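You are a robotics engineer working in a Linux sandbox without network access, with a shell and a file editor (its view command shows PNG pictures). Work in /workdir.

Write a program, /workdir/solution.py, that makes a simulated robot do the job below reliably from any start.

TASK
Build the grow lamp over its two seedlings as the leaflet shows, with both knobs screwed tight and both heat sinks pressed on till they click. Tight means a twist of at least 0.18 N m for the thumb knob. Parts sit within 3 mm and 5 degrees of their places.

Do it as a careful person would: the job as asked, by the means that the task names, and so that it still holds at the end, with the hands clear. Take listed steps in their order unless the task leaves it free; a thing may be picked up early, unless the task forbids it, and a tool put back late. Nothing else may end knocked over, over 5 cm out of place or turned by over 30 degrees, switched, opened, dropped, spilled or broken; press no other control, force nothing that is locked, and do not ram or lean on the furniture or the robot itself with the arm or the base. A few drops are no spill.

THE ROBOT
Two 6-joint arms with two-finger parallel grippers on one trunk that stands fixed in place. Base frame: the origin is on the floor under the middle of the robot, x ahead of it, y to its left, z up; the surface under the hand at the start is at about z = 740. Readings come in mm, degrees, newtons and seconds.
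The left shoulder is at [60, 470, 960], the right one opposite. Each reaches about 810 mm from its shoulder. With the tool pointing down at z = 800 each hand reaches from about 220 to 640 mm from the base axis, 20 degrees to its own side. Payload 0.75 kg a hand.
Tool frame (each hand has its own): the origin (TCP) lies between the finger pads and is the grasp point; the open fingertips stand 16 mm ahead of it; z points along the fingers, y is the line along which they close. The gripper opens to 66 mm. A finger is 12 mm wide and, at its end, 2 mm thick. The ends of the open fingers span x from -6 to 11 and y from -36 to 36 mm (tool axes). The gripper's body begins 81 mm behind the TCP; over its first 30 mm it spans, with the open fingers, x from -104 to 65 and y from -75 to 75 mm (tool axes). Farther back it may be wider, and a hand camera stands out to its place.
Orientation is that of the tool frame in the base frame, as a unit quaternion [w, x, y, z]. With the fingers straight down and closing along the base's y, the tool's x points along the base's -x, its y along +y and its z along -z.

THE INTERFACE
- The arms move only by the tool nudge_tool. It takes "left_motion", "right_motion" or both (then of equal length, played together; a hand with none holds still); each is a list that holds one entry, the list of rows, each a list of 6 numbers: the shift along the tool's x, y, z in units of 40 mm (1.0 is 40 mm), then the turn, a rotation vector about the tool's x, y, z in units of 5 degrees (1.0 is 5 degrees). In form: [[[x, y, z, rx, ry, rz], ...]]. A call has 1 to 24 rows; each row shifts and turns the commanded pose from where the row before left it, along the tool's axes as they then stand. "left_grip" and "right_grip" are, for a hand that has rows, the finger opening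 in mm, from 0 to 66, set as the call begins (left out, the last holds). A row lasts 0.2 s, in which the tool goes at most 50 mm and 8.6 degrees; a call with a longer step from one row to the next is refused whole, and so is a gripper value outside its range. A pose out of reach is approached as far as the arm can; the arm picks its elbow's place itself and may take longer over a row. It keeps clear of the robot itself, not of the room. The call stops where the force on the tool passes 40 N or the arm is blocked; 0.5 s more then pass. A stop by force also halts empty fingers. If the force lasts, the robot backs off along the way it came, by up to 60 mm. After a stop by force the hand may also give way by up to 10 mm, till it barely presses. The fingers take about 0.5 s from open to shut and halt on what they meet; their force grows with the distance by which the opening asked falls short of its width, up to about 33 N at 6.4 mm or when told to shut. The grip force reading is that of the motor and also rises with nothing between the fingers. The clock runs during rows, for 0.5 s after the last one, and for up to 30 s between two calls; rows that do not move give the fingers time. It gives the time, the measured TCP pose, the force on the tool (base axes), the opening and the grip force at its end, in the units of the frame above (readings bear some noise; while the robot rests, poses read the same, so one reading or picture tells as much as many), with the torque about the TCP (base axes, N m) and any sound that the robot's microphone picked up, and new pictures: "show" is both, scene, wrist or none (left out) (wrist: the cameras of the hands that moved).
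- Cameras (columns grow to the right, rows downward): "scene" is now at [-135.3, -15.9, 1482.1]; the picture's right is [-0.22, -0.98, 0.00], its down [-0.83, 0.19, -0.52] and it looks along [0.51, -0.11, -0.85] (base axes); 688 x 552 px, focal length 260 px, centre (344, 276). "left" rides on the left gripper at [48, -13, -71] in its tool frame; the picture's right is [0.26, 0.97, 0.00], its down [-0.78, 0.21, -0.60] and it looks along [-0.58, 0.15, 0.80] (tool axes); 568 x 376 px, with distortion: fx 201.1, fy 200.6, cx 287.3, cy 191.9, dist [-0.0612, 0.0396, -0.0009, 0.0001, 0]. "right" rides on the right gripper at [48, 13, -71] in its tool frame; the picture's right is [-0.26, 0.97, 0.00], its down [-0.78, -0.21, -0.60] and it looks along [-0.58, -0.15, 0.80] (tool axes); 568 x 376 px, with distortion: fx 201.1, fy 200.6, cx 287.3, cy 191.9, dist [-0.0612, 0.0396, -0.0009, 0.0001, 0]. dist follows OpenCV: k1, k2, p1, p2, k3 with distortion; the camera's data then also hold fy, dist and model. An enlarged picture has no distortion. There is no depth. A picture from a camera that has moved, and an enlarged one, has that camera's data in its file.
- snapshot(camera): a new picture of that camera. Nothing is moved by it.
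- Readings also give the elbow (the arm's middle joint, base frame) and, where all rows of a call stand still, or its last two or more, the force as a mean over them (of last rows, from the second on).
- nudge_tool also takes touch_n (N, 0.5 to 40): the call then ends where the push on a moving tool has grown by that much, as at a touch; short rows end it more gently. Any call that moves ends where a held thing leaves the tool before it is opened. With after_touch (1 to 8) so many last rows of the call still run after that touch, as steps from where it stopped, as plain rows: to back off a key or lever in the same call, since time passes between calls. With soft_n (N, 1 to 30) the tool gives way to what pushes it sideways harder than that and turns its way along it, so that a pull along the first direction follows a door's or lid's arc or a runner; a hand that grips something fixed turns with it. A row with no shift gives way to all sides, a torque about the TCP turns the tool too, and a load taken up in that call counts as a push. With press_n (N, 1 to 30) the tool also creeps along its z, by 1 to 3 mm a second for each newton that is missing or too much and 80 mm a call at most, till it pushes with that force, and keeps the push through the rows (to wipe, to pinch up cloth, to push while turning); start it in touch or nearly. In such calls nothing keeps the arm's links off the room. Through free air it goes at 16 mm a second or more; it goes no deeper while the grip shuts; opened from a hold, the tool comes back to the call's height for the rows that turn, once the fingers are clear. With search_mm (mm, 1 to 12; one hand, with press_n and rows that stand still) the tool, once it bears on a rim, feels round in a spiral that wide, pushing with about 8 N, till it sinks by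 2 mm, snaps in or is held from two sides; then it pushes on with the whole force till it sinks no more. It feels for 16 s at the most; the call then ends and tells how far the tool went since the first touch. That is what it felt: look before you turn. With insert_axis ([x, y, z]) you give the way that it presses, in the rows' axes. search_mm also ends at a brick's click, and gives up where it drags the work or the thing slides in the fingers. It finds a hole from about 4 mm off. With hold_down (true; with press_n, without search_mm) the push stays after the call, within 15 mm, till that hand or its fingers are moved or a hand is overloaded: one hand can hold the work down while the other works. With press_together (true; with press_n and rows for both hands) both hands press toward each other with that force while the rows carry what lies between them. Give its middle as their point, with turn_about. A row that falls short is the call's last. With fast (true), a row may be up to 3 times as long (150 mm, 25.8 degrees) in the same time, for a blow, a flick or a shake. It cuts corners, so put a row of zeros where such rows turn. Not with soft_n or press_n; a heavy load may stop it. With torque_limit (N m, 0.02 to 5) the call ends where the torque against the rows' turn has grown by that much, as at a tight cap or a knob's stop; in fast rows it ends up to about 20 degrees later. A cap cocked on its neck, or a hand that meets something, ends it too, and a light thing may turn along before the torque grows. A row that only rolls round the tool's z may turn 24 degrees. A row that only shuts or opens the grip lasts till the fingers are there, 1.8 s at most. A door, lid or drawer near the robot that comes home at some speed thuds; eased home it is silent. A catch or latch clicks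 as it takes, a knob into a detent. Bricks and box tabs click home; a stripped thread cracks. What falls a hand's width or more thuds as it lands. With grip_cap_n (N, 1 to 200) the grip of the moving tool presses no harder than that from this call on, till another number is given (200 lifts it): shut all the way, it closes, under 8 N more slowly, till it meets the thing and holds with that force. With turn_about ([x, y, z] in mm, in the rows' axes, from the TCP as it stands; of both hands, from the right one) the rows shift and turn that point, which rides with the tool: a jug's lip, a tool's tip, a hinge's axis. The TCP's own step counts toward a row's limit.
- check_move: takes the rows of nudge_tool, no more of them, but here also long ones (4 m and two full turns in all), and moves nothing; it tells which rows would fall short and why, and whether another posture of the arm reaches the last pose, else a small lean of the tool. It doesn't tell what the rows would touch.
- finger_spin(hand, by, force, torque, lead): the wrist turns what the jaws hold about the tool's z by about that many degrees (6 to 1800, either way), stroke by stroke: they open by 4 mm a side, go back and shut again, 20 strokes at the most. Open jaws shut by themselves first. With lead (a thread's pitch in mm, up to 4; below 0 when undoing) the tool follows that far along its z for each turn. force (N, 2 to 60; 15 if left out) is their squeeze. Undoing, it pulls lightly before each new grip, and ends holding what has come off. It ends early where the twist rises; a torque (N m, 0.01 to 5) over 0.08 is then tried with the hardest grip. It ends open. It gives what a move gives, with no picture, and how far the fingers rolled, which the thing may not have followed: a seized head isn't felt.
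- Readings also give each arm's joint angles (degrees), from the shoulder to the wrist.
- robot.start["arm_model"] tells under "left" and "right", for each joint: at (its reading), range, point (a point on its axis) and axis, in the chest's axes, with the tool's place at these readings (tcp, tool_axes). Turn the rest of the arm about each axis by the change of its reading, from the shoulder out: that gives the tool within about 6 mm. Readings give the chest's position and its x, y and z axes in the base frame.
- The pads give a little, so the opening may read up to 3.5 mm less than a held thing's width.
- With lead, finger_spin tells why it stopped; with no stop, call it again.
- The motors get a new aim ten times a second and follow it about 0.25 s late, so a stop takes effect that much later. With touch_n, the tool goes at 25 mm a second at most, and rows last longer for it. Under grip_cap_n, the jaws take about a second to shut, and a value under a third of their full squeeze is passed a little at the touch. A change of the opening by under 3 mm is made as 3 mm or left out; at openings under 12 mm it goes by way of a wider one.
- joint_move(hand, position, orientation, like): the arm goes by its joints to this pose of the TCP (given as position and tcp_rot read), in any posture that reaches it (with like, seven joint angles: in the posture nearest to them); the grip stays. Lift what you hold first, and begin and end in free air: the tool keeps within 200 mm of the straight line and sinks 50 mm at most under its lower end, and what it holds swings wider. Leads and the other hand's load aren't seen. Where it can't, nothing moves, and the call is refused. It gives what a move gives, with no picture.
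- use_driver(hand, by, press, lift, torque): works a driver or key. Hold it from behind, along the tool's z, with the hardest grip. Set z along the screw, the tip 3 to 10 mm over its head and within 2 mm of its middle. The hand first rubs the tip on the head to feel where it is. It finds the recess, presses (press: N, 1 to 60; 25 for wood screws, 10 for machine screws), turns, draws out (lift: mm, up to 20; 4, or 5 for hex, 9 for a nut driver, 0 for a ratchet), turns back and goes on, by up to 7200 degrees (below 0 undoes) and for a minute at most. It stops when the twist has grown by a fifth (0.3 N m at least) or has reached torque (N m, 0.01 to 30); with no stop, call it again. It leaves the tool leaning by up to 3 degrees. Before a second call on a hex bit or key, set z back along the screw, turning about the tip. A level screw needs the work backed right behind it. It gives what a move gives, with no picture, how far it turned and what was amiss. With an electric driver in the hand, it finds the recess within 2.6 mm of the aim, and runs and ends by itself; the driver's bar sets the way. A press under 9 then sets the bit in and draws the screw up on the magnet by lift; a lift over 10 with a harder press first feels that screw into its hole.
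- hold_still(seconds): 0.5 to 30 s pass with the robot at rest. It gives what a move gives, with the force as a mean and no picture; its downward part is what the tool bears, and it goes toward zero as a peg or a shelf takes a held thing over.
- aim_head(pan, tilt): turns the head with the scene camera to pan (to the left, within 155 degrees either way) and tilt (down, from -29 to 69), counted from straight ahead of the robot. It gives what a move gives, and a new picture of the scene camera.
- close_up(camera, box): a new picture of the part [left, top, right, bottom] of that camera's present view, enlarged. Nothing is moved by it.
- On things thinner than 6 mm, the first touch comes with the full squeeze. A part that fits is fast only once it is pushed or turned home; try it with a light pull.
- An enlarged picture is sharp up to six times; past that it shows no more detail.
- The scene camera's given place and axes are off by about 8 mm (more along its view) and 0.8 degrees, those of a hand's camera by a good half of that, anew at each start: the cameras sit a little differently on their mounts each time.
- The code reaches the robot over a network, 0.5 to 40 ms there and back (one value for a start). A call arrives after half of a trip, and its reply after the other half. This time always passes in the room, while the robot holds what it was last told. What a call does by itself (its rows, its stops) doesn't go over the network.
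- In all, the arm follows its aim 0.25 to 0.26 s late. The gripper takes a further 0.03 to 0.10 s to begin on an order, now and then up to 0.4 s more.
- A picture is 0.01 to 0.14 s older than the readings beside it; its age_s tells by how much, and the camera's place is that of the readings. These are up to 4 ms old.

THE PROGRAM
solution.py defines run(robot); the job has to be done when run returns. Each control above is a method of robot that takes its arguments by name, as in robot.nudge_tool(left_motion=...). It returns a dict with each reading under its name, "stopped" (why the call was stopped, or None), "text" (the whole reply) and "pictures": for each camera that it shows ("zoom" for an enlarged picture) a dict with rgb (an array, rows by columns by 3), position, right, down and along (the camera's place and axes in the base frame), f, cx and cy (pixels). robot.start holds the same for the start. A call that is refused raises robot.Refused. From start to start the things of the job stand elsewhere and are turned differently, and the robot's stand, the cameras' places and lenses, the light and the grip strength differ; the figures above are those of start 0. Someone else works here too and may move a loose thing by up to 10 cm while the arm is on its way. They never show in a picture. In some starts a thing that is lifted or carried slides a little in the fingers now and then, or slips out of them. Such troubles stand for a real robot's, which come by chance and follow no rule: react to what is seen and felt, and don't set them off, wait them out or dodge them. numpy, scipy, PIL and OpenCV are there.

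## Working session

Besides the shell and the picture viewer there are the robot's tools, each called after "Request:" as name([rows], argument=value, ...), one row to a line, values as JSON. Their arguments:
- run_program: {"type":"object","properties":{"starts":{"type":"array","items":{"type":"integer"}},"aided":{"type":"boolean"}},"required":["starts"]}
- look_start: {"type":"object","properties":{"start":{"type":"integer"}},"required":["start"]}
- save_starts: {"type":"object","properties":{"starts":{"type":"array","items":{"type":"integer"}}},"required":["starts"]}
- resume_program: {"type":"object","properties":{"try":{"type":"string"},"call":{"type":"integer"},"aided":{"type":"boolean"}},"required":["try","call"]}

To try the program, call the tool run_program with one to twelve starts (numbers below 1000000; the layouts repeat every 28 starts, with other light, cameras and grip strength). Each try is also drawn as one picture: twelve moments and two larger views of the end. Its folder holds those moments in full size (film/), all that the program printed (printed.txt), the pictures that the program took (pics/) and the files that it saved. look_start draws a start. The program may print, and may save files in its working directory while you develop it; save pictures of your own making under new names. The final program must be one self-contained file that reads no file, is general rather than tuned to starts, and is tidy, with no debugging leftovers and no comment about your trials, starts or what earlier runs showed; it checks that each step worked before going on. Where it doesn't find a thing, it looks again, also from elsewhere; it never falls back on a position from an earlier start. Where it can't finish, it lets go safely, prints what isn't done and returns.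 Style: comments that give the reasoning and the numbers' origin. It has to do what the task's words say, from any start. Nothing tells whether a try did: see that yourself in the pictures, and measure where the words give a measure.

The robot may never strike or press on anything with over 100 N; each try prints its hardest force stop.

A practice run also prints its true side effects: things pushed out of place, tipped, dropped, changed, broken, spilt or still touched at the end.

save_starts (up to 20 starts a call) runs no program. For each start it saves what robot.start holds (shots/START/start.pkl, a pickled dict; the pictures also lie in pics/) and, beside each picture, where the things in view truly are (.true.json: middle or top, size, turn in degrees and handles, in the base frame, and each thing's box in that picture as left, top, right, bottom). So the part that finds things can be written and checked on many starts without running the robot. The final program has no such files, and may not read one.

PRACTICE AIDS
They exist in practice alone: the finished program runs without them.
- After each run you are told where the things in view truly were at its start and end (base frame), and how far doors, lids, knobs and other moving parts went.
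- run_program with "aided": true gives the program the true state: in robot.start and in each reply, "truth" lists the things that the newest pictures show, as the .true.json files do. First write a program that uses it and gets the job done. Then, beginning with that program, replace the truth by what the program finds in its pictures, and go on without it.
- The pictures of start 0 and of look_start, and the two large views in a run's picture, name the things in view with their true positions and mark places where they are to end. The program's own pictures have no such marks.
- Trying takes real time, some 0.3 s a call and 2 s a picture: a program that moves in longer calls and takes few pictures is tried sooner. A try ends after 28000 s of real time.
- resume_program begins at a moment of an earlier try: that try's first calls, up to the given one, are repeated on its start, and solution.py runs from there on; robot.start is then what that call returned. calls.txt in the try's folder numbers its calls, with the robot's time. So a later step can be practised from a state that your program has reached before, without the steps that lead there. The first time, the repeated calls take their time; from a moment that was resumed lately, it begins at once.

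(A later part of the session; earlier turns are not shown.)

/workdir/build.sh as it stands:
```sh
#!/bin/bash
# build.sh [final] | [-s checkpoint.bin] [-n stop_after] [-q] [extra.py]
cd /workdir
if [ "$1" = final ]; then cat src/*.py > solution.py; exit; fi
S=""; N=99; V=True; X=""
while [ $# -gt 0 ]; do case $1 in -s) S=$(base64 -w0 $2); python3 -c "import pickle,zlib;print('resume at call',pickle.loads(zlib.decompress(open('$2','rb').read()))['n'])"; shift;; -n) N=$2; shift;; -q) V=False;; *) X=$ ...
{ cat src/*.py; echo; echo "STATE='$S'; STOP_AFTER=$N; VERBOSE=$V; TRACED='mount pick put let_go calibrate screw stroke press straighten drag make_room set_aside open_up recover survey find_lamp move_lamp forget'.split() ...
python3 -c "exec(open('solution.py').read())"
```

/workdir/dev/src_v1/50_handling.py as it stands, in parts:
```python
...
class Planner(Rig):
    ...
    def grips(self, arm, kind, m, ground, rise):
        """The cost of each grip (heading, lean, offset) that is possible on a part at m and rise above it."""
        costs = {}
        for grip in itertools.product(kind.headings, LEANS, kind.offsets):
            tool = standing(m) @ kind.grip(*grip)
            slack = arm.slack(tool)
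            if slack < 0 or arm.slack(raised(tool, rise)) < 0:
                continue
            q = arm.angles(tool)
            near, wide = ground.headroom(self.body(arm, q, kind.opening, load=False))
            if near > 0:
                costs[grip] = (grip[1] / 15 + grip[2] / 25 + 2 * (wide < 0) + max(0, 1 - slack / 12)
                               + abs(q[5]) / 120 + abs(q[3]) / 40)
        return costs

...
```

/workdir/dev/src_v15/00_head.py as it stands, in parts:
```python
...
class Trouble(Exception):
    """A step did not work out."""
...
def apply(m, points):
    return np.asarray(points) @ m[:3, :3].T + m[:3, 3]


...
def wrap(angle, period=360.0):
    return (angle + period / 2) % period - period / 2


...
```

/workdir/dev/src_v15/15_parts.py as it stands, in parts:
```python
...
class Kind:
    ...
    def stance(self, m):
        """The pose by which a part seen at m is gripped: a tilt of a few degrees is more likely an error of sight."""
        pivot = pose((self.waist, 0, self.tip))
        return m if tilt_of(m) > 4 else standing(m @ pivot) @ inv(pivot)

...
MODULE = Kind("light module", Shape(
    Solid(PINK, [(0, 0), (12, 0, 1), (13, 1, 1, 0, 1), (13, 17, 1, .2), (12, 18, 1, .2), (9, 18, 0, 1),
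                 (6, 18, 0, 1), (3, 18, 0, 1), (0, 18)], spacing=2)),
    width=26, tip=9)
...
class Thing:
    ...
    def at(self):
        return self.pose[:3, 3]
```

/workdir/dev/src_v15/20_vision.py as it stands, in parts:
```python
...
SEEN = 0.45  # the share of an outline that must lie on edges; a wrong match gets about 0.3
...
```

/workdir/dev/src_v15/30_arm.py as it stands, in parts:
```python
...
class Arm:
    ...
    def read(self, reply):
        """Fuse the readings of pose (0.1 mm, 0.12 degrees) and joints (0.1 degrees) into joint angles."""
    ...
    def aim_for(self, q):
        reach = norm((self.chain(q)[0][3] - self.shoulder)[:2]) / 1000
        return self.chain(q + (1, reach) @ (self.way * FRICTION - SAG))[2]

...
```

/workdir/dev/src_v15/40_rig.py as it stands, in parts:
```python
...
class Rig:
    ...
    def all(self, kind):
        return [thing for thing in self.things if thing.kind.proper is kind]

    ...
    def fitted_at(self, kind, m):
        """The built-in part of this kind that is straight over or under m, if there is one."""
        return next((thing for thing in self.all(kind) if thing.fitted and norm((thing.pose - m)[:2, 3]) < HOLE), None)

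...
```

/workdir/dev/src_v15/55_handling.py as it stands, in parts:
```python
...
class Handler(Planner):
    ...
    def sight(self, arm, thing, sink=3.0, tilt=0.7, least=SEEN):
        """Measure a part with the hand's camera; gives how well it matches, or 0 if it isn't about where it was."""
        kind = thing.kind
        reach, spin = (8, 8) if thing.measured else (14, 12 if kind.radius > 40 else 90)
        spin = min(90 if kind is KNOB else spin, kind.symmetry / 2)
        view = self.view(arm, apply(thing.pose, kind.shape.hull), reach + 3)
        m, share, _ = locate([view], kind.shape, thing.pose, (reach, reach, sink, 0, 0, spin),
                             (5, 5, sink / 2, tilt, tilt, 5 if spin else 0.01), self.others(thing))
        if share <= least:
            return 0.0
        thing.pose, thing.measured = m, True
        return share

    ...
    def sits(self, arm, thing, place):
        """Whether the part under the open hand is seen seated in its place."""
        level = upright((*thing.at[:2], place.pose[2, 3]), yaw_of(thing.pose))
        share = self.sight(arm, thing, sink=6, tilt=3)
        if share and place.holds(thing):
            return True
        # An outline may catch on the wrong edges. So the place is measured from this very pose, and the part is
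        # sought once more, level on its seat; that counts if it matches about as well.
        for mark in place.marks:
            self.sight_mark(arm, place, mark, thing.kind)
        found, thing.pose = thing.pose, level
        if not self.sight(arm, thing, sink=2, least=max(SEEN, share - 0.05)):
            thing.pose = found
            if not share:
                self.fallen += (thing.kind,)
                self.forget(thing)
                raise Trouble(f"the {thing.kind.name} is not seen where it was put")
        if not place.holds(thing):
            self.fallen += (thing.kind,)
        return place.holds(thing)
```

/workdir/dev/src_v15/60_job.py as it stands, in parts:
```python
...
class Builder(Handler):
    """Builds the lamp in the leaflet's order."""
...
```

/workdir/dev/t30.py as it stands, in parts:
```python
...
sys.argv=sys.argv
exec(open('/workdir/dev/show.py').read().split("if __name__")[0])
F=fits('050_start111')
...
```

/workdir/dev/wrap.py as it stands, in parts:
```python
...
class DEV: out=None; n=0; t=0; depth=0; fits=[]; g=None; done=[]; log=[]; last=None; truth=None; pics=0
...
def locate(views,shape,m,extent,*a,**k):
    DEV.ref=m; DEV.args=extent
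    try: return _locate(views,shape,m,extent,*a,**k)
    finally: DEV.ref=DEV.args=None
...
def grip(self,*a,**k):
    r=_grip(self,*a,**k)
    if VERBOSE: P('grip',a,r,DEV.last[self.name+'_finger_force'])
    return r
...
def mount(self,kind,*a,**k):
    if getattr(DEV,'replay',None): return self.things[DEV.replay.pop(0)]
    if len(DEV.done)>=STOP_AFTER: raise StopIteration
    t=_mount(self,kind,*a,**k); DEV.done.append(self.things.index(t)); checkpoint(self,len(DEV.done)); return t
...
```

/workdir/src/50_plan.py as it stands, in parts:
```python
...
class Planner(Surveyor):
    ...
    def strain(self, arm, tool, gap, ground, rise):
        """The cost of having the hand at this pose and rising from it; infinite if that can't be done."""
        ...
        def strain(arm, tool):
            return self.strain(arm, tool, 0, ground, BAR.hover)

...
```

```bash
cd /workdir && sed -n 60,260p src/50_plan.py; cat src/30_arm.py
```

```text
def in_way(points, thing, margin=9.0):
    """Whether any of the points comes within that margin of a small part."""
    near = norm(points[:, :2] - thing.at[:2], axis=1) < thing.kind.radius + margin
    return (points[near, 2] < thing.at[2] + thing.kind.height + 3).any()


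class Planner(Surveyor):
    """Chooses arm and grip for each move of a part. Costs are in rough units of risk."""

    def strain(self, arm, tool, gap, ground, rise):
        """The cost of having the hand at this pose and rising from it; infinite if that can't be done."""
        slack = arm.slack(tool)
        if min(slack, arm.slack(raised(tool, rise))) < ground.spare / 2:
            return np.inf
        q = arm.angles(tool)
        near, wide = ground.headroom(self.body(arm, q, gap, load=False))
        return 2 * (wide < 0) + 2 * max(0, 1 - slack / 16) + abs(q[5]) / 120 + abs(q[3]) / 40 if near > 0 else np.inf

    def grips(self, arm, kind, m, ground, rise=0, headings=None, leans=LEANS):
        """The cost of each grip (heading, lean, offset) that is possible on a part at m."""
        # More than 60 mm off its middle the bar may swing in a weak grip: a last resort, never planned ahead.
        last_resort = np.inf if ground.spare else 10
        costs = {(heading, lean, offset): abs(lean) / 15 + (offset / 25 if offset <= 60 else last_resort)
                 + self.strain(arm, kind.stance(m) @ kind.grip(heading, lean, offset), kind.opening, ground,
                               max(rise, kind.hover))
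                 for heading, lean, offset in itertools.product(headings or kind.headings, leans, kind.offsets)}
        return {grip: cost for grip, cost in costs.items() if cost < np.inf}

    def best_grip(self, kind, m, ground):
        """The best grip of either arm on a part at m: cost, arm, grip."""
        return cheapest((cost, arm, grip) for arm in self.arms
                        for grip, cost in self.grips(arm, kind, m, ground).items())

    def strokes(self, arm, knob, place):
        """The grips on a knob at its place that can be turned clockwise by 45 degrees or more: cost, grip, how far."""
        m = place.pose
        costs = self.grips(arm, KNOB, m, self.ground(knob), place.clear + 20)
        for (heading, lean, offset), cost in costs.items():
            roll, span = arm.angles(m @ KNOB.grip(heading, lean))[5], 0
            while span < 270 and ((heading - span - 15) % 360, lean, offset) in costs:
                roll, before = arm.angles(m @ KNOB.grip(heading - span - 15, lean))[5], roll
                if abs(roll - before) > 90:
                    break
                span += 15
            if span >= 45:
                yield cost + lean / 8, (heading, lean, offset), span

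    def endings(self, arm, thing, place):
        """The cost of each grip with which the thing can be put in that place."""
        if thing.kind is KNOB:
            return {grip: cost for cost, grip, _ in self.strokes(arm, thing, place)}
        costs = self.grips(arm, thing.kind, place.pose, self.ground(thing), place.clear + 20)
        # The camera of a hand that leans by over 35 degrees sees a post side-on, and can't tell its distance.
        return {grip: cost + 10 * (thing.kind is POST and grip[1] > 35) for grip, cost in costs.items()}

    @staticmethod
    def pair(kind, first, second):
        """The cheapest two grips that are the same on the part, up to its symmetry: cost, first, second."""
        best = {}
        for grip in sorted(second, key=second.get, reverse=True):
            best[grip[0] % kind.symmetry if kind.keyed else 0, *grip[1:]] = grip
        pairs = [(grip, best.get((grip[0] % kind.symmetry if kind.keyed else 0, *grip[1:]))) for grip in first]
        return min([(first[a] + second[b], a, b) for a, b in pairs if b], default=(np.inf, None, None))

    def lamp(self):
        """Stand-ins for the tall parts of the finished lamp: pots and posts, then what the posts carry."""
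        top = PLATE + SHOULDER
        parts = ((POT, HOLE, PLATE + 2.5), (POST, STUD, PLATE), (BAR, 0, top), (KNOB, STUD, top + BAR_TOP),
                 (SINK, HOLE, top + 25))
        return [Thing(kind, self.base.pose @ pose((side * x, 0, z))) for kind, x, z in parts for side in (-1, 1)]

    def spots(self, thing, taboo=np.zeros((0, 3))):
        """Bare spots for a part to wait on, clear of the taboo points; the middle, which both arms reach, first."""
        bare = self.table & (self.ground(thing).tops < TABLE + 1)
        bare[tuple(cells_of(taboo[taboo[:, 2] < TABLE + thing.kind.height + 15]).T)] = False
        points = grid((220, 560), (-380, 380), pitch=20)
        room = CELL * ndimage.distance_transform_edt(bare)[tuple(cells_of(points).T)] - thing.kind.proper.radius
        found = []
        for i in np.argsort(np.abs(points[:, 1]) + points[:, 0] - 4 * np.minimum(room, 35)):
            if room[i] > 15 and all(norm(points[i] - other) > 45 for other in found):
                found.append(points[i])
        return [(*point, TABLE) for point in found[:10]]

    def layovers(self, thing, starts, spots):
        """The ways to set the thing down on these spots: cost, arm, grip, spot, grip there; and the grips there."""
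        kind, ground = thing.kind, self.ground(thing)
        for spot in spots:
            there = {arm: self.grips(arm, kind, pose(spot), ground, headings=range(0, 360, 15)) for arm in self.arms}
            for yaw in range(0, kind.symmetry if kind.keyed else 1, 15):
                turned = {arm: {((heading - yaw) % 360, *rest): cost for (heading, *rest), cost in there[arm].items()
                                if (heading - yaw) % 360 in kind.headings} for arm in self.arms}
                for arm in starts:
                    cost, a, b = self.pair(kind, starts[arm], turned[arm])
                    yield (cost, arm, a, Place(None, spot, yaw=yaw), b), turned

    def plan(self, thing, place):
        """The cheapest next move of the thing towards its place: cost, arm, grip, where to, grip there."""
        kind, ground = thing.kind, self.ground(thing)
        starts = {arm: self.grips(arm, kind, thing.pose, ground) for arm in self.arms}
        ends = {arm: self.endings(arm, thing, place) for arm in self.arms}
        pairs = {arm: self.pair(kind, starts[arm], ends[arm]) for arm in self.arms}
        moves = [(cost, arm, a, place, b) for arm, (cost, a, b) in pairs.items()]
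        # Setting a part down on the way costs time and is one more chance for a slip.
        least = 6 + sum(min((cost for arm in self.arms for cost in side[arm].values()), default=np.inf)
                        for side in (starts, ends))
        if kind in SMALL and cheapest(moves)[0] > least + 2:
            for (cost, *move), there in self.layovers(thing, starts, self.spots(thing)):
                moves.append((cost + 6 + min(self.pair(kind, there[arm], ends[arm])[0] for arm in self.arms), *move))
        return cheapest(moves)

    def plan_aside(self, thing, starts, taboo=np.zeros((0, 3))):
        """The cheapest move of the thing to a spot from which it can be taken even when the lamp stands."""
        spots, later = self.spots(thing, taboo), self.ground(thing, coming=self.lamp())
        ease = {spot: self.best_grip(thing.kind, pose(spot), later)[0] for spot in spots}
        return cheapest((cost + ease[tuple(spot.at)], arm, a, spot, b)
                        for (cost, arm, a, spot, b), _ in self.layovers(thing, starts, spots))

    def tipping_grips(self, arm, kind, m, ground):
        """The cost of each grip on a lying part at m that is leant far enough to give it a quarter turn."""
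        def leant_enough(heading, lean, _):
            tool = kind.tipping(heading, lean) @ kind.grip(heading, lean)
            return tilt_of(tool) > 127 and apply(tool, BODY)[:, 2].min() > 3

        costs = self.grips(arm, kind, m, ground, leans=(-50, -45, -40, -35, -25, 25, 35, 40, 45, 50))
        return {grip: cost for grip, cost in costs.items()
                if (not kind.keyed or grip[0] == 180 * (grip[1] > 0)) and leant_enough(*grip)}

    def plan_righting(self, thing):
        """The cheapest move of a lying part towards upright: cost, arm, grip, next kind, change of frame, spot.

        Where no hand can lean over it the right way, it is first laid down turned.
        """
        kind, ground = thing.kind, self.ground(thing)
        bare = self.table & (ground.wide < TABLE + 1)
        for goal in (kind.next, kind):
            spots = [Place(None, spot, yaw=yaw) for spot in self.spots(thing) for yaw in range(0, 360, 20)
                     if bare[tuple(cells_of(apply(upright(spot, yaw), goal.shape.hull)).T)].all()]
            onward = {spot: min([np.inf if goal is kind else 12] + [
                cost for arm in self.arms if goal is not kind.proper
                for cost in self.tipping_grips(arm, goal, spot.pose, ground).values()]) for spot in spots}
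            moves = []
            for arm in self.arms:
                starts = (self.grips if goal is kind else self.tipping_grips)(arm, kind, thing.pose, ground)
                # What can be done with the part afterwards depends on the lean alone.
                by_lean = {grip[1]: grip for grip in sorted(starts, key=starts.get, reverse=True)}
                for grip, spot in itertools.product(by_lean.values(), spots):
                    change = np.eye(4) if goal is kind else kind.tipping(*grip[:2])
                    cost = self.strain(arm, spot.pose @ change @ kind.grip(*grip), goal.opening, ground, goal.hover)
                    moves.append((starts[grip] + cost + onward[spot], arm, grip, goal, change, spot))
            if cheapest(moves)[0] < np.inf:
                break
        return cheapest(moves)

    def drags(self, bar, ground):
        """Ways to pull the bar along with shut fingers in a big hole: cost, arm, tool poses, end pose, swept points."""
        def strain(arm, tool):
            return self.strain(arm, tool, 0, ground, BAR.hover)

        rim = BAR.shape.solids[0].hull[::4]
        for arm, side in itertools.product(self.arms, (-1, 1)):
            hole = (side * HOLE, 0, 0)
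            over = pose(apply(bar.pose, hole) + 2.5 * UP)
            hooks = sorted(((lean / 15 + strain(arm, over @ BAR.grip(heading, lean)), heading, lean)
                            for heading in range(0, 360, 15) for lean in LEANS))[:3]
            for (cost, heading, lean), way in itertools.product(hooks, np.radians(range(0, 360, 20))):
                step = 10 * np.array([np.cos(way), np.sin(way), 0])
                # The fingers cross the hole's play, about one step, before they bear on its wall.
                m, tools, swept = bar.pose, [shifted(over @ BAR.grip(heading, lean), i * step) for i in (0, 1)], []
                while cost < np.inf and len(tools) < 16 and step @ (arm.shoulder - m[:3, 3]) > 0:
                    # A rod that rubs on the table turns as if it had a radius of gyration of a third of its length.
                    spin = np.cross(m[:3, :3] @ hole, step)[2] / (HOLE ** 2 + 88 ** 2)
                    m = shifted(swivel(apply(m, hole), np.degrees(spin)) @ m, step)
                    tools = tools + [shifted(tools[-1], step)]
                    if ground.headroom(apply(m, rim) + 2 * UP)[0] < 0 or strain(arm, tools[-1]) > 9:
                        break
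                    swept = swept + [apply(m, rim), self.body(arm, arm.angles(tools[-1]), 0)]
                    if len(tools) % 2:
                        yield cost + len(tools) / 10, arm, tools, m, np.vstack(swept)

    def plan_room(self, thing, coming=(), gone=()):
        """How to get at a thing that no grip reaches: cost, parts to set aside, points to keep clear, drag.

        coming will stand there by the time that it is taken, and gone will be gone.
        """
        kind, movable = thing.kind, [other for other in self.loose(*SMALL) if other is not thing]
        then, options = self.ground(thing, *movable, coming=coming), []
        drags = self.drags(thing, self.ground(thing, *movable)) if kind is BAR and thing.at[2] < TABLE + 10 else ()
        for effort, puller, tools, m, swept in [(0, None, None, thing.pose, np.zeros((0, 3))), *drags]:
            crossed = {other for other in movable if in_way(swept, other)}
            for arm in [puller] if puller else self.arms:
                for grip, cost in self.grips(arm, kind, m, then).items():
                    body = self.body(arm, arm.angles(kind.stance(m) @ kind.grip(*grip)), kind.opening)
                    aside = crossed | {other for other in movable if other not in gone and in_way(body, other)}
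                    if aside or puller:
                        options.append((effort + cost + 3 * len(aside), aside, np.vstack([swept, body]),
                                        puller and (puller, tools)))
        return cheapest(options)


# ---------------------------------------------------------------- the arms

UPPER_ARM, FOREARM, HAND = np.array([60.0, 0.0, 300.0]), 300.0, 199.8  # from arm_model
JOINT_LOW = np.array([-170, -100, 2, -170, -100, -170.0])  # arm_model's ranges, less a margin
JOINT_HIGH = np.array([170, 69, 172, 170, 120, 170.0])
STRETCH = 598.0  # shoulder to wrist; the links add up to 606, and the aim must be free to lead
# Degrees by which a joint sags below its aim, and by which it trails it while it slides (fitted to the readings).
# The second rows are the growth of each per metre of reach.
SAG = np.array([[0, 0, 0.3, 0, 0.1, 0], [0, 2.7, 0, 0, 0, 0]])
FRICTION = np.array([[0.11, 0.3, 0.38, 0.16, 0.21, 0.21], [0, 1.7, 0, 0, 0, 0]])
STIFFNESS = np.array([43, 265, 227, 78, 37, 10.4])  # N m per radian, from the forces read while pressing


def about_y(angle):
    c, s = np.cos(np.radians(angle)), np.sin(np.radians(angle))
    return np.array([[c, 0, s], [0, 1, 0], [-s, 0, c]])


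def about_z(angle):
    c, s = np.cos(np.radians(angle)), np.sin(np.radians(angle))
    return np.array([[c, -s, 0], [s, c, 0], [0, 0, 1]])


class Arm:
    """One arm. Poses given to it and read from it are true ones, with the joints' zero errors taken out.

    The controller's aim can't be read, and it wanders by 0.4 mm a call. So it is tracked here, led by the
    joints' sag and friction, and put right after each free move from where the joints have come to rest.
    """

    def __init__(self, rig, name):
        self.rig, self.name = rig, name
        self.sign = 1 if name == "right" else -1
        model = rig.robot.start["arm_model"][name]
        self.shoulder = np.array(model["point"][1]) + np.round(rig.robot.start["chest position"])
        self.zero = np.zeros(6)  # true joint angles less read ones
        self.way = np.zeros(6)  # -1 to 1: which way each joint last slid
        self.read(rig.robot.start)
        self.plan, self.aim = self.q, self.aim_for(self.q)  # where the joints should be; what the controller is told
        self.lens = rig.robot.start["pictures"][name]
        self.nominal_mount = inv(self.tool) @ camera_pose(self.lens)
        self.mount = self.nominal_mount
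        self.opening = 66.0
        self.load = self.hold = None  # the thing in the fingers, and its pose in the tool's frame
        self.source = self.width = None  # where it stood and the grip that took it; its width there

    def chain(self, q):
        """Joint points, joint axes and tool pose at these angles."""
        s = self.sign
        swing = about_z(s * q[0])
        elbow = self.shoulder + swing @ about_y(q[1]) @ UPPER_ARM
        fore = swing @ about_y(q[1] + q[2])
        wrist = elbow + FOREARM * fore[:, 2]
        hand = fore @ about_z(s * q[3]) @ about_y(q[4])
        points = np.array([self.shoulder, self.shoulder, elbow, wrist, wrist, wrist])
        axes = np.array([s * UP, swing[:, 1], swing[:, 1], s * fore[:, 2], hand[:, 1], s * hand[:, 2]])
        return points, axes, pose(wrist + HAND * hand[:, 2], hand @ about_z(s * q[5]))

    def solve(self, m):
        """Joint angles for a pose, elbow up and wrist bent down; out of reach, the arm is stretched."""
        x, y, z = m[:3, 3] - HAND * m[:3, 2] - self.shoulder
        upper, span = norm(UPPER_ARM), norm([x, y, z])
        bend = np.arccos(np.clip((span ** 2 - upper ** 2 - FOREARM ** 2) / (2 * upper * FOREARM), -1, 1))
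        lift = np.arctan2(np.hypot(x, y), z) - np.arctan2(FOREARM * np.sin(bend), upper + FOREARM * np.cos(bend))
        crook = np.arctan2(UPPER_ARM[0], UPPER_ARM[2])
        swing, q1, q2 = np.degrees([np.arctan2(y, x), lift - crook, bend + crook])
        r = (about_z(swing) @ about_y(q1 + q2)).T @ m[:3, :3]
        q3, q4, q5 = np.degrees([np.arctan2(r[1, 2], r[0, 2]), np.arccos(np.clip(r[2, 2], -1, 1)),
                                 np.arctan2(r[2, 1], -r[2, 0])])
        return np.array([self.sign * swing, q1, q2, self.sign * q3, q4, self.sign * q5])

    def angles(self, m):
        """The read angles at which the tool truly stands at m."""
        return self.solve(m) - self.zero

    def true_pose(self, q):
        return self.chain(q + self.zero)[2]

    def slack(self, m):
        """How far inside its reach (mm) and joint ranges (degrees) the arm is at m; below 0 it can't."""
        if norm(m[:3, 3] - HAND * m[:3, 2] - self.shoulder) > STRETCH + 6:
            return -10.0
        q = self.angles(m)
        span = norm(self.chain(q)[0][3] - self.shoulder)
        # The wrist is kept well bent and the forearm little rolled: a straight wrist flips over.
        return min(STRETCH - span, *(q - JOINT_LOW), *(JOINT_HIGH - q), q[4] - 13, 75 - abs(q[3]))

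    def read(self, reply):
        """Fuse the readings of pose (0.1 mm, 0.12 degrees) and joints (0.1 degrees) into joint angles."""
        q = np.delete(np.array(reply[self.name + "_joint angles"], float), 2)
        w, x, y, z = reply[self.name + "_tcp_rot"]
        points, axes, m = self.chain(q)
        miss = np.r_[(reply[self.name + "_position"] - m[:3, 3]) / 0.1,
                     turn_of(Rotation.from_quat([x, y, z, w]).as_matrix() @ m[:3, :3].T) / 0.12, np.zeros(6)]
        slope = np.vstack([np.radians(np.cross(axes, m[:3, 3] - points).T) / 0.1, axes.T / 0.12, np.eye(6) / 0.1])
        self.q = q + np.linalg.lstsq(slope, miss, rcond=None)[0]
        self.gap, self.twist = reply[self.name + "_finger_gap"], reply[self.name + "_torque"][2]
        self.push = reply[self.name + "_force"][2]  # upwards; friction alone accounts for up to 8 N of it

    @property
    def tool(self):
        return self.true_pose(self.q)

    def aim_for(self, q):
        reach = norm((self.chain(q)[0][3] - self.shoulder)[:2]) / 1000
        return self.chain(q + (1, reach) @ (self.way * FRICTION - SAG))[2]

    def correct(self, trust):
        """Take that share of each joint's miss as an error of the tracked aim, unless the hand is held up."""
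        if self.push < 12:
            self.aim = self.chain(self.solve(self.aim) + trust * np.clip(self.q - self.plan, -1.5, 1.5))[2]

    def send(self, aims, **options):
        """Play a list of aim poses as rows; ends at the first stop and tells why."""
        longest = 126 if options.get("fast") else 42  # a row may turn by 8.6 degrees, a fast one three times that
        aims = [between(a, b, (i + 1) / count) for a, b in zip([self.aim] + aims, aims)
                for count in [int(span_of(a, b) / longest) + 1] for i in range(count)]
        for first in range(0, len(aims), 24):
            rows, before = [], self.aim
            for aim in aims[first:first + 24]:
                step = inv(before) @ aim
                rows.append([*map(float, step[:3, 3] / 40), *map(float, turn_of(step[:3, :3]) / 5)])
                before = aim
            reply = self.rig.call("nudge_tool", **{self.name + "_motion": [rows], self.name + "_grip": self.opening},
                                  **options)
            stop = reply["stopped"] or ("out of reach" if "out of reach" in reply["text"] else None)
            self.aim = before
            if stop:
                self.plan, self.aim, self.way = self.q, self.chain(self.q)[2], 0 * self.way
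            if self.lost_load():
                raise Trouble(f"the {self.load.kind.name} slipped out of the fingers")
            if "thud" in str(reply.get("heard")):
                raise Trouble("something has fallen")
            if stop:
                return stop
        return None

    def lost_load(self):
        return self.load is not None and self.gap < self.width - 6

    def paced(self, path, pace):
        """The way through these joint angles cut into rows of up to pace mm, easing in and out."""
        path = np.array([self.plan] + list(path))
        fine = np.vstack([path[:1]] + [np.linspace(a, b, int(np.abs(b - a).max() / 2) + 2)[1:]
                                       for a, b in zip(path, path[1:])])
        poses = [self.chain(q)[2] for q in fine]
        way = np.cumsum([0] + [span_of(a, b) + 1e-6 for a, b in zip(poses, poses[1:])])
        steps = []
        while sum(steps) < way[-1]:
            count = len(steps) + 1
            steps = [min(pace, 4 * 2.2 ** i, 2.5 * 2.0 ** (count - 1 - i)) for i in range(count)]
        marks = np.cumsum(steps) * way[-1] / sum(steps)
        return np.column_stack([np.interp(marks, way, column) for column in fine.T])

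    def follow(self, path, pace=30.0, learn=0.6, **options):
        """Go through a list of joint angles (with no pace, one a row). learn is 0 where the hand may touch."""
        start, aims = self.plan, []
        for q in self.paced(path, pace) if pace else path:
            self.plan, self.way = q, np.clip(self.way + (q - self.plan) / 0.03, -1, 1)
            aims.append(self.aim_for(q))
        stop = self.send(aims, **options)
        self.correct(learn * (np.abs(self.way) > 0.9) * (np.abs(self.plan - start) > 0.02))
        return stop

    def line(self, goal, pace=15.0, learn=0.6):
        """Straight to a pose."""
        here = self.true_pose(self.plan)
        count = int(span_of(here, goal) / 10) + 1
        return self.follow([self.angles(between(here, goal, (i + 1) / count)) for i in range(count)], pace, learn)

    def glide(self, goal, point=(0, 0, 0), side=0.5, spin=1.0):
        """Come down on a pose again and again, till that point of the tool is within side mm of its upright line.

        A joint that sticks may be anywhere in its friction band. So each is made to slide in from one side;
        then a stroke repeats to 0.4 mm, and the arm can go on down with no joint turning back.
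        """
        if self.slack(goal) < -6:
            raise Trouble(f"the {self.name} hand would have to go beyond its reach")
        q = self.angles(goal)
        top = self.angles(raised(goal, 12)) - q
        top = np.where(top < 0, -1, 1) * np.maximum(np.abs(top), 0.3)
        for trust in (0.6, 0.5, 0.5, 0.5):
            self.follow([q + part * top for part in (1, 1, 0.55, 0.2, 0)], None, 0)
            self.correct(trust)
            miss = apply(self.tool, point) - apply(goal, point)
            askew = abs(wrap(yaw_of(self.tool) - yaw_of(goal)))
            if self.push > 12 or norm(miss[:2]) < side and abs(miss[2]) < 2.5 and askew < spin:
                break
        if norm(miss[:2]) > 6:
            raise Trouble(f"the {self.name} hand does not get to its place")

    def relax(self):
        """Stop pushing."""
        self.plan, self.way = self.q, 0 * self.way
        self.follow([self.q], None)

    def grip(self, opening, force=200, rows=1):
        self.opening = float(opening)
        self.send([self.aim] * rows, grip_cap_n=force)
        return self.gap
```

```bash
cd /workdir && cp -r src dev/src_v16 && cat > /tmp/ed.py <<'EOF'
def sub(f,a,b):
    p='/workdir/'+f; s=open(p).read(); assert s.count(a)==1,(f,a,s.count(a)); open(p,'w').write(s.replace(a,b))
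sub('src/55_handling.py','''        view = self.view(arm, apply(thing.pose, kind.shape.hull), reach + 3)
        m, share, _ = locate([view], kind.shape, thing.pose, (reach, reach, sink, 0, 0, spin),
''','''        cant = 2.5 * tilt * (tilt > 5)  # a small tilt is found by the fit alone
        view = self.view(arm, apply(thing.pose, kind.shape.hull), reach + 3)
        m, share, _ = locate([view], kind.shape, thing.pose, (reach, reach, sink, cant, cant, spin),
''')
sub('src/55_handling.py','''            thing.pose = found
            if not share:
                self.fallen''','''            thing.pose = found
            # A short part may have swung between the pads and be left cocked on the rim.
            if not (self.sight(arm, thing, 6, 10, max(SEEN + 0.2, share)) or share):
                self.fallen''')
sub('src/50_plan.py','''        costs = {(heading, lean, offset): abs(lean) / 15 + (offset / 25 if offset <= 60 else last_resort)
                 + self.strain(arm, kind.stance(m) @ kind.grip(heading, lean, offset), kind.opening, ground,
                               max(rise, kind.hover))
                 for heading, lean, offset in itertools.product(headings or kind.headings, leans, kind.offsets)}
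''','''        costs = {}
        for heading, lean, offset in itertools.product(headings or kind.headings, leans, kind.offsets):
            tool = kind.stance(m) @ kind.grip(heading, lean, offset)
            # On a tilted part the fingers should close level, lest the lower one catch on what is under it.
            costs[heading, lean, offset] = (self.strain(arm, tool, kind.opening, ground, max(rise, kind.hover))
                                            + abs(lean) / 15 + 15 * abs(tool[2, 1])
                                            + (offset / 25 if offset <= 60 else last_resort))
''')
sub('dev/wrap.py',"    if getattr(DEV,'replay',None): return self.things[DEV.replay.pop(0)]\n","    if getattr(DEV,'replay',None): DEV.replay.pop(0); return self.fitted_at(kind,a[0].pose)\n")
EOF
python3 /tmp/ed.py && sed -n 120,200p dev/wrap.py && cat src/45_survey.py
```

```text
        P('cpu %.0f'%(time.process_time()-t0)); pickle.dump(DEV.fits,open('fits.pkl','wb')); pickle.dump(DEV.log,open('log.pkl','wb')); DEV.out.close()
def begin(g):
    g.prepare(); P('base',v6(g.base.pose))
    for a in g.arms: P(a.name,a.zero,v6(a.mount@inv(a.nominal_mount)))
    cv2.imwrite('clutter.png',np.dstack([g.clutter-TABLE,g.ground().tops-TABLE,60*g.table]).clip(0,255).astype(np.uint8)[::-1,::-1])
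_take=Builder.take_stock
def take_stock(self,outlook):
    old=list(self.things); _take(self,outlook); DEV.pics+=1; v=outlook.view
    pickle.dump(dict(rgb=cv2.imencode('.png',v.rgb)[1],blocked=cv2.imencode('.png',v.blocked)[1],f=v.f,middle=v.middle,camera=v.camera,things=[(KEY[t.kind],t.pose,t.fitted,t in old) for t in self.things]),open('stock_%d.pkl'%DEV.pics,'wb'))
    P('stock#%d'%DEV.pics,'gone',brief([t for t in old if t not in self.things]),'new',brief([t for t in self.things if t not in old]),'missing',brief(self.missing()))
Builder.take_stock=take_stock
_align=Builder.align_head
def align_head(self,v,seen):
    _align(self,v,seen); pickle.dump(dict(rgb=cv2.imencode('.png',v.rgb)[1],blocked=cv2.imencode('.png',v.blocked)[1],f=v.f,middle=v.middle,camera=v.camera),open('first.pkl','wb'))
Builder.align_head=align_head
_sits=Builder.sits
def sits(self,arm,thing,place):
    r=_sits(self,arm,thing,place); miss=inv(place.pose)@thing.pose
    P('  miss',miss[:3,3].round(1),'tilt %.1f yaw %.1f'%(tilt_of(miss),wrap(yaw_of(miss),thing.kind.symmetry or 1)),'true',true_of(next(k for k,v in NAMES.items() if v is thing.kind.proper),thing.at)); return r
Builder.sits=sits
_follow=Arm.follow
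def follow(self,path,pace=30.,learn=.6,**k):
    r=_follow(self,path,pace,learn,**k); f=sys._getframe(1)
    if f.f_code.co_name=='press': report(self,'  push %d'%f.f_locals['force'])
    if f.f_code.co_name=='stroke' and not learn:
        L=f.f_locals; P('  piece %d of %d'%(L['angle']+L['step'],L['knob'].turned+L['step']),'twist %.2f'%(10.4*self.sign*np.radians(self.plan-self.q)[5]),'T %.2f'%DEV.last[self.name+'_torque'][2],'err',(self.tool-self.true_pose(self.plan))[:3,3].round(1),self.gap)
    return r
Arm.follow=follow
def experiment(g):
    try: g.build()
    finally: g.withdraw(); P('doubts',g.doubts); print('doubts',g.doubts,'fitted',sum(t.fitted for t in g.things))


# ---------------------------------------------------------------- finding the parts

STOCK = {BASE: 1, SAUCER: 1, BAR: 1, HOLDER: 1, POST: 2, POT: 2, SINK: 2, MODULE: 2, SHADE: 2, KNOB: 2}
# Colours against the table's own, which cancels the light and the camera's cast: the logarithms of
# brightness, of red over green and of blue over green, then the scatter of each (measured in close-ups).
TONES = {WHITE: (.28, -.07, .12, .2, .04, .05), GREEN: (-.75, -.58, -.28, .35, .2, .12),
         CLAY: (-.75, .43, -.15, .35, .11, .11), WOOD: (-.65, .24, -.27, .35, .08, .11),
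         BLACK: (-1.35, -.07, .14, .4, .1, .12), PINK: (-.15, .49, .33, .35, .13, .22),
         BLUE: (-1.05, -.52, .66, .45, .2, .22), STEEL: (.05, -.09, .16, .4, .06, .08)}
MAP_POINTS = np.dstack([*(MAP_CORNER[:, None, None] + CELL * np.indices(MAP_SIZE)), np.full(MAP_SIZE, TABLE)])


class Outlook:
    """A wide view of the table, sorted by colour."""

    def __init__(self, view, phantoms, table=None):
        self.view, self.phantoms = view, phantoms
        logs = np.log(cv2.GaussianBlur(view.rgb.astype(np.float32), (0, 0), 1) + 8)
        # Most of the work area is bare, so its median is the table's colour.
        uv = view.pixels(grid((300, 700), (-400, 400), (TABLE, TABLE), pitch=6))
        x, y = uv[view.open_at(uv)].astype(int).T
        logs -= np.median(logs[y, x], axis=0)
        self.tone = np.dstack([logs.mean(2), logs[..., 0] - logs[..., 1], logs[..., 2] - logs[..., 1]])
        # Shadows darken the table but hardly tint it.
        self.bare = (norm(self.tone[..., 1:], axis=2) < 0.07) & (self.tone[..., 0] > -0.7)
        self.table = self.find_table() if table is None else table

    def find_table(self):
        """The map's cells that lie within the outline of the lit table top."""
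        lit = self.flat(self.bare & (self.tone[..., 0] > -0.4), 0) > 0.5
        lit = cv2.morphologyEx(lit.astype(np.uint8), cv2.MORPH_OPEN, disc(6))
        return cv2.fillConvexPoly(0 * lit, cv2.convexHull(cv2.findNonZero(lit)), 1) > 0 if lit.any() else lit > 0

    def likeness(self, hue):
        tone = np.array(TONES[hue], np.float32)
        return np.exp(-0.25 * (((self.tone - tone[:3]) / tone[3:]) ** 2).sum(2) ** 2 / 3)

    def flat(self, picture, height):
        """The picture laid out on the map's cells, as if all that it shows were this high over the table."""
        uv = self.view.pixels(MAP_POINTS + height * UP).astype(np.float32)
        return cv2.remap(picture.astype(np.float32), uv, None, cv2.INTER_LINEAR)

    def cover(self, things, margin=0.0):
        """Which pixels these things take up, with margin mm round them."""
        mask = np.zeros(self.bare.shape, np.uint8)
        for thing in things:
            for hull in thing.kind.bulk:
                corners = cv2.convexHull(np.clip(self.view.pixels(apply(thing.pose, hull)), -2e4, 2e4).astype(np.int32))
                cv2.fillConvexPoly(mask, corners, 1)
                cv2.polylines(mask, [corners], True, 1, int(2 * margin * self.view.scale(thing.at)) + 1)
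        return mask > 0

    def shows_gone(self, thing):
        """Whether there is bare table where the thing should be. The steel posts mirror the table."""
        if thing.kind.proper is POST or not self.view.open_at(self.view.pixels(thing.at[None]))[0]:
            return False
        return self.bare[self.cover([thing])].mean() > 0.6

    def disproved(self, kind, m):
        return any(thing.kind is kind and norm(thing.at - m[:3, 3]) < 15 for thing in self.phantoms)

    def guesses(self, kind, likeness):
        """The poses at which the kind's footprint is best filled by its colour, with little of that round it."""
        flat = self.flat(likeness, 0.4 * kind.shape.high[2])
        half, scores = int(kind.radius / CELL) + 10, []
        yaws = range(0, 180, 10) if kind.radius > 40 else [0]
        for yaw in yaws:
            corners = np.round(apply(upright((0, 0, 0), yaw), kind.shape.hull)[:, 1::-1] / CELL + half)
            stamp = np.zeros((2 * half + 1,) * 2, np.float32)
            cv2.fillConvexPoly(stamp, cv2.convexHull(corners.astype(np.int32)), 1)
            ring = cv2.dilate(stamp, disc(9)) - cv2.dilate(stamp, disc(4))
            scores.append(cv2.filter2D(flat, -1, stamp / stamp.sum() - 0.7 * ring / ring.sum()))
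        score, best = np.max(scores, axis=0) * self.table, np.argmax(scores, axis=0)
        least = max(0.06, 0.3 * score.max())
        for _ in range(6):
            cell = np.unravel_index(score.argmax(), score.shape)
            if score[cell] > least:
                yield upright(MAP_POINTS[cell], yaws[best[cell]])
            score[norm(MAP_POINTS - MAP_POINTS[cell], axis=2) < 10 + 0.7 * kind.radius] = 0

    def find_base(self):
        """The base's pose as seen, or None. The camera may be some 30 mm off along its view, which alters the scale."""
        eye = self.view.camera[:3, 3]
        found = [locate([self.view], BASE.shape, shifted(m, farther * (m[:3, 3] - eye) / norm(m[:3, 3] - eye)),
                        (16, 16, 0, 0, 0, 10), (35, 35, 30, .1, .1, 5))[:2]
                 for m in self.guesses(BASE, self.likeness(WHITE)) for farther in (-25, 0, 25, 50)]
        m, share = max(found, key=lambda match: match[1], default=(None, 0))
        return m if share > SEEN + 0.1 else None

    def find_post(self, known, leaning):
        """A further post, by its edges alone: in a slot of its holder, or else anywhere on the bare table."""
        others, taken = [(thing.kind.shape, thing.pose) for thing in known], Ground(TABLE, known).near > TABLE
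        # The slot's play lets a post lean by 9.5 degrees about either axis or both, which lifts it a little.
        leans = [pose((0, 0, 19), (9.5 * a, 9.5 * b, 0)) @ pose((0, 0, 1.6 * (abs(a) + abs(b)) - 9))
                 for a, b in itertools.product((0, -1, 1), repeat=2)]
        for holder in (thing for thing in known if thing.kind is HOLDER):
            for slot in (holder.pose @ pose((0, y, 0)) for y in (-33, 33)):
                if all(norm(thing.at - apply(slot, 10 * UP)) > 20 for thing in known):
                    m, share, _ = max((locate([self.view], POST.shape, slot @ lean, (5, 5, 0, 0, 0, 0),
                                              (3, 3, .1, .1 + leaning, .1 + leaning, 1), others)
                                       for lean in (leans[1:] if leaning else leans[:1])), key=lambda match: match[1])
                    if share > 0.55:
                        return share, Thing(POST, m)
            for spot in () if leaning else known[0].at + grid((-150, 150), (-300, 300), (0, 0), pitch=100):
                m, share, _ = locate([self.view], POST.shape, pose(spot), (55, 55, 0, 0, 0, 45), (5, 5, .1, .1, .1, 5),
                                     others)
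                if share > 0.75 and not taken[tuple(cells_of(m[:3, 3]))] and not self.disproved(POST, m):
                    return share, Thing(POST, m)
        return 0.0, None

    def find(self, kind, known, bed=()):
        """The best match for a further part of this kind, on the table or propped on its bed: share, thing."""
        if kind is POST:
            return self.find_post(known, bool(bed))
        view, others, hue = self.view, [(thing.kind.shape, thing.pose) for thing in known], kind.shape.solids[0].hue
        # A part shows up against its bed, unless their colours are alike.
        alike = next(hues for hues in ((WHITE, STEEL), (CLAY, WOOD), (hue,)) if hue in hues)
        free = (view.blocked == 0) & ~self.cover(
            [thing for thing in known if thing not in bed or thing.kind.shape.solids[0].hue in alike], 3)
        likeness, ground, best = self.likeness(hue) * free, Ground(TABLE, bed), (0.0, 0.0, None)
        spin = 10 if kind.radius > 40 and kind.symmetry == 180 else kind.symmetry / 2
        reach = 25 if bed else 10 + 0.15 * kind.height
        freedom = (5, 5, 3, 3, 3) if bed else (5, 5, .1, .1, .1)
        for m in self.guesses(kind, likeness):
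            if any(thing.kind is BASE and abs(m[1, 3] - thing.at[1]) > 480 for thing in known):
                continue  # that far to the side lie the parts of other jobs
            # Where it lies decides on its height and tilt, and those shift its picture: so it takes some rounds.
            for _ in range(3 if bed else 1):
                m, share, _ = locate([view], kind.shape, ground.rest(kind, m) if bed else m,
                                     (reach, reach, 0, 0, 0, spin), (*freedom, 5 if spin else .01), others)
            inside = self.cover([Thing(kind, m)]) & free
            fill = likeness[inside].sum() / (inside.sum() + 20)
            # The floor beyond the table's edge is coloured much like a pot.
            if not self.table[tuple(cells_of(m[:3, 3] - (8, 0, 0)))] or self.disproved(kind, m):
                continue
            # The posts hide a good part of their holder's outline; a lying one is like many a straight edge.
            if share > SEEN + {HOLDER: -0.05, POST: 0.3}.get(kind.proper, 0.1) and fill > kind.fill \
                    and share + fill > best[0]:
                best = share + fill, share, Thing(kind, m)
            if best[0] > 0.7 + kind.fill and share > 0.7:
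                break
        return best[1:]

    def find_fallen(self, kind, known):
        """The best match among all the ways in which a part may lie after a fall, or None."""
        ways = (kind, *kind.falls)
        found = [self.find(way, known) for way in ways]
        if max(share for share, _ in found) < 0.8:
            bed = [thing for thing in known if thing.kind.height < 50 and thing.at[2] < TABLE + 20]
            found += [self.find(way, known, bed=bed) for way in ways]
        # Of two that match alike, the plainer is taken: upright before lying, and flat before propped.
        scores = [share - 0.03 * (i > 0) - 0.05 * (i >= len(ways)) for i, (share, _) in enumerate(found)]
        return found[np.argmax(scores)][1]

    def clutter(self, known, base):
        """Heights of all else on the table: as tall as it can be, going by its outline in this one view."""
        odd = cv2.morphologyEx((~self.bare & ~self.cover(known, 6)).astype(np.uint8), cv2.MORPH_OPEN, disc(4))
        odd = cv2.morphologyEx(odd, cv2.MORPH_CLOSE, disc(4))
        taken, tops = self.table.copy(), np.full(MAP_SIZE, TABLE, np.float32)
        for height in range(0, 220, 10):
            taken &= self.flat(odd, height) > 0.5
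            tops += 10 * taken
        tops = cv2.morphologyEx(tops, cv2.MORPH_CLOSE, disc(5))
        # Only the leaflets behind the work are tall, and they lean back by 30 degrees; what stands beside it
        # (a tank of 100 mm at most) merely seems so where its outline runs into theirs.
        face = TABLE + np.maximum(2 * CELL * np.cumsum(tops > TABLE, axis=0, dtype=np.float32), 55)
        return np.minimum(tops, np.where(MAP_POINTS[..., 0] > base.at[0] + 150, face, TABLE + 120))


class Surveyor(Rig):
    """Keeps track of where the parts stand."""

    head_error = np.eye(4)
    fallen = ()  # the kinds that may not stand upright any more
    phantoms = ()  # matches that proved false
    goal = None, None  # the kind of part that is being fitted, and its place

    def overview(self, pan=0):
        """The head camera's view of the work area, pieced together from six pictures enlarged four times."""
        for arm in self.arms:
            self.park(arm)
        wide = self.call("aim_head", pan=pan, tilt=48)["pictures"]["scene"]
        h, w = (length / 4 for length in wide["rgb"].shape[:2])
        boxes = [[[w * x, h * y, w * (x + 1), h * (y + 1)] for x in (0.5, 1.5, 2.5)] for y in (1, 2)]
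        tiles = [[self.call("close_up", camera="scene", box=box)["pictures"]["zoom"] for box in row] for row in boxes]
        whole = dict(tiles[0][0], rgb=np.vstack([np.hstack([tile["rgb"] for tile in row]) for row in tiles]))
        return Outlook(View(whole, self.head_error @ camera_pose(whole)), self.phantoms)

    def missing(self):
        return [kind for kind, count in STOCK.items() if len(self.all(kind)) < count]

    def take_stock(self, outlook):
        """Drop the loose things that have left their spots, and look for those that are missing."""
        held = [arm.load for arm in self.arms]
        self.things = [thing for thing in self.things if thing.fitted or thing in held or not outlook.shows_gone(thing)]
        for kind in self.missing():
            while kind in self.missing() and (thing := outlook.find_fallen(kind, self.things) if kind in self.fallen
                                              else outlook.find(kind, self.things)[1]):
                self.things.append(thing)

    def search(self, near):
        """Look for the missing parts from above with the hands' cameras, beginning near that point."""
        x, y, _ = self.base.at
        targets = grid((x - 110, x + 130), (y - 270, y + 270), (TABLE, TABLE), pitch=270)
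        for target in sorted(targets, key=lambda target: norm(target - near)):
            for arm in sorted(self.arms, key=lambda arm: norm(arm.shoulder - target)):
                for m in self.vantages(arm, target, 1, (260, 320)) if self.missing() else ():
                    self.travel(arm, m)
                    view = self.view(arm, target + grid((-150, 150), (-170, 170), (0, 0), pitch=170))
                    self.take_stock(Outlook(view, self.phantoms, self.table))

    def spotted(self, outlook, thing, reach, spin):
        """The pose in which the thing is seen, within that shift and turn of its own, or None."""
        others = [(other.kind.shape, other.pose) for other in self.things if other is not thing]
        m, share, _ = locate([outlook.view], thing.kind.shape, thing.pose, (reach, reach, 0, 0, 0, spin),
                             (5, 5, .1, .1, .1, 5 if spin else .01), others)
        return m if share > SEEN + 0.1 else None

    def survey(self, near):
        """Find the lamp and the loose parts anew."""
        head = self.overview()
        m = self.spotted(head, self.base, 110, 30)
        if m is not None and span_of(self.base.pose, m) > 12:
            self.move_lamp(self.base.pose, m)
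        # A lost part may have dropped into its very place, where the search for loose parts would miss it.
        kind, place = self.goal
        if kind in self.missing() and all(norm(thing.at - place.pose[:3, 3]) > 30 for thing in self.all(kind)):
            m = self.spotted(head, Thing(kind, raised(place.pose, kind.thread)), 8, 0)
            if m is not None and not head.disproved(kind, m):
                self.things.append(Thing(kind, m))
        # Till its heat sink is on, a light module may be knocked out of its shade.
        for module in self.all(MODULE):
            if module.fitted and all(norm(sink.at - module.at) > 25 for sink in self.all(SINK)) \
                    and head.likeness(PINK)[head.cover([module])].mean() < 0.05:
                self.forget(module)
                self.fallen += (MODULE,)
        self.take_stock(head)
        self.search(near)

    def forget(self, thing):
        """Drop a part that is not where it was. A post may have been moved together with its holder."""
        mates = self.loose(POST, HOLDER) if thing.kind is POST else []
        self.things = [other for other in self.things
                       if other is not thing and not (other in mates and norm(other.at - thing.at) < 80)]

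    def move_lamp(self, before, after):
        """One built-in part was found to have moved, so all the others have moved with it."""
        for thing in self.things:
            if thing.fitted:
                thing.pose = standing(after) @ inv(standing(before)) @ thing.pose

    def align_head(self, view, seen):
        """Take the likeliest error of the head's camera that makes the base, where it stands, look as it was seen."""
        error = (8, 8, 16, .8, .8, .8)  # from the task's text
        seen = fit([view], BASE.shape, seen, error, (4, 3, 2, 2), prior=self.base.pose,
                   frame=inv(self.base.pose) @ view.camera)[0]
        self.head_error = self.base.pose @ inv(seen)

    def prepare(self):
        """Find the base, calibrate the hands' cameras and the head's on it, then find all the rest."""
        for pan in (0, 6, -6):
            first = self.overview(pan)
            if (seen := first.find_base()) is not None:
                break
        else:
            raise Trouble("the base is not seen")
        self.base = base = Thing(BASE, upright((*seen[:2, 3], TABLE), yaw_of(seen)))
        self.things, base.fitted = [base], True
        self.take_stock(first)
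        # Till the cameras are calibrated, everything may stand 30 mm from where it seems to.
        self.clutter = first.clutter(self.things, base)
        self.clutter = cv2.dilate(self.ground().tops, disc(30 / CELL))
        self.calibrate(base)
        self.align_head(first.view, seen)
        self.things, head = [base], self.overview()
        self.take_stock(head)
        self.table, self.clutter = head.table, head.clutter(self.things, base)
        self.search((base.at[0] + 150, base.at[1] + 280, TABLE))  # the posts hide what stands behind them
        self.clutter = head.clutter(self.things, base)
```

```bash
cd /workdir && cat > dev/e_cock.py <<'EOF'
# resume 050_start111 at call 934: the first module lies cocked in its shade and is lost
Builder.fasten=lambda self,place: True
Builder.free_bar=Builder.open_up=lambda self: True
_exp=experiment
def experiment(g):
    for a in g.arms:
        a.read(g.robot.start); a.plan=a.q; a.way=0*a.way; a.aim=a.aim_for(a.q); a.load=None
    g.arms[0].opening=46.0
    g.things.remove(min(g.all(MODULE),key=lambda t:t.at[1])); g.fallen+=(MODULE,)
    first=[1]; _fit_one=g.fit_one
    def fit_one(kind,place):
        if first:
            first.pop(); g.goal=kind,place; raise Trouble('forced')
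        return _fit_one(kind,place)
    g.fit_one=fit_one
    _exp(g)
EOF
./build.sh -s runs/050_start111/cp_8.bin -q dev/e_cock.py; sed -n 930,937p runs/050_start111/calls.txt | cut -c1-150
```

```text
resume at call 914
930 1541.8 s nudge_tool
931 1542.8 s nudge_tool
932 1543.5 s nudge_tool
933 1544.6 s nudge_tool
934 1546.1 s nudge_tool
935 1547.6 s hold_still
936 1548.6 s nudge_tool
937 1550.7 s nudge_tool
```

Request:
resume_program(try="050_start111", call=934)

```text
start 111: the program ran to its end; ended at 1803 s after 174 calls; force stops 0; side effects: none; picture: runs/051_start111/film.png
truly, at the start (base frame, mm): lamp base middle [555.0, -54.0, 759.0], turned -91.0 degrees; pot saucer middle [407.0, -51.0, 757.0], turned -87.0 degrees; lamp bar middle [682.0, -117.0, 747.0], turned -80.0 degrees; square post middle [621.0, 203.0, 832.0], turned -99.0 degrees; seedling pot middle [428.0, 153.0, 780.0], turned -32.0 degrees; lamp shade middle [737.0, -307.0, 762.0], turned 140.0 degrees; light module middle [455.0, 242.0, 749.0], turned 37.0 degrees; square post middle [686.0, 192.0, 832.0], turned -99.0 degrees; seedling pot middle [524.0, 147.0, 780.0], turned 170.0 degrees; lamp shade middle [620.0, -307.0, 762.0], turned -170.0 degrees; light module middle [526.0, -277.0, 749.0], turned 179.0 degrees; thumb knob middle [501.0, -222.0, 753.0], turned -177.0 degrees; heat sink middle [441.0, -204.0, 755.0], turned 101.0 degrees; thumb knob middle [478.0, -363.0, 753.0], turned -85.0 degrees; heat sink middle [413.0, -307.0, 755.0], turned -141.0 degrees; post holder middle [654.0, 198.0, 754.0], turned -99.0 degrees
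truly, at the end (base frame, mm): lamp base middle [555.0, -54.0, 759.0], turned -92.0 degrees; pot saucer middle [556.0, -55.0, 771.0], turned -92.0 degrees; lamp bar middle [555.0, -55.0, 901.0], turned -91.0 degrees; square post middle [558.0, 64.0, 836.0], turned -92.0 degrees; seedling pot middle [557.0, -2.0, 798.0], turned -155.0 degrees; lamp shade middle [556.0, -3.0, 904.0], turned -149.0 degrees; light module middle [554.0, -107.0, 928.0], turned -5.0 degrees; square post middle [552.0, -172.0, 836.0], turned 177.0 degrees; seedling pot middle [555.0, -107.0, 798.0], turned 138.0 degrees; lamp shade middle [554.0, -108.0, 904.0], turned -114.0 degrees; light module middle [556.0, -2.0, 928.0], turned 141.0 degrees; thumb knob middle [558.0, 64.0, 921.0], turned -176.0 degrees; heat sink middle [554.0, -108.0, 935.0], turned 88.0 degrees; thumb knob middle [552.0, -172.0, 921.0], turned -71.0 degrees; heat sink middle [556.0, -3.0, 935.0], turned 88.0 degrees; filter cartridge middle [425.0, -452.0, 756.0], turned 90.0 degrees
truly, parts that move: brown carton right bottom flap turns from 90 (shut) to 0 (open) degrees: -0 at the start, -0 to -0 on the way, -0 at the end; brown carton back bottom flap turns from 90 (shut) to 0 (open) degrees: 0 at the start, 0 to 0 on the way, 0 at the end
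Mishap: forced
doubts [] fitted 15
```

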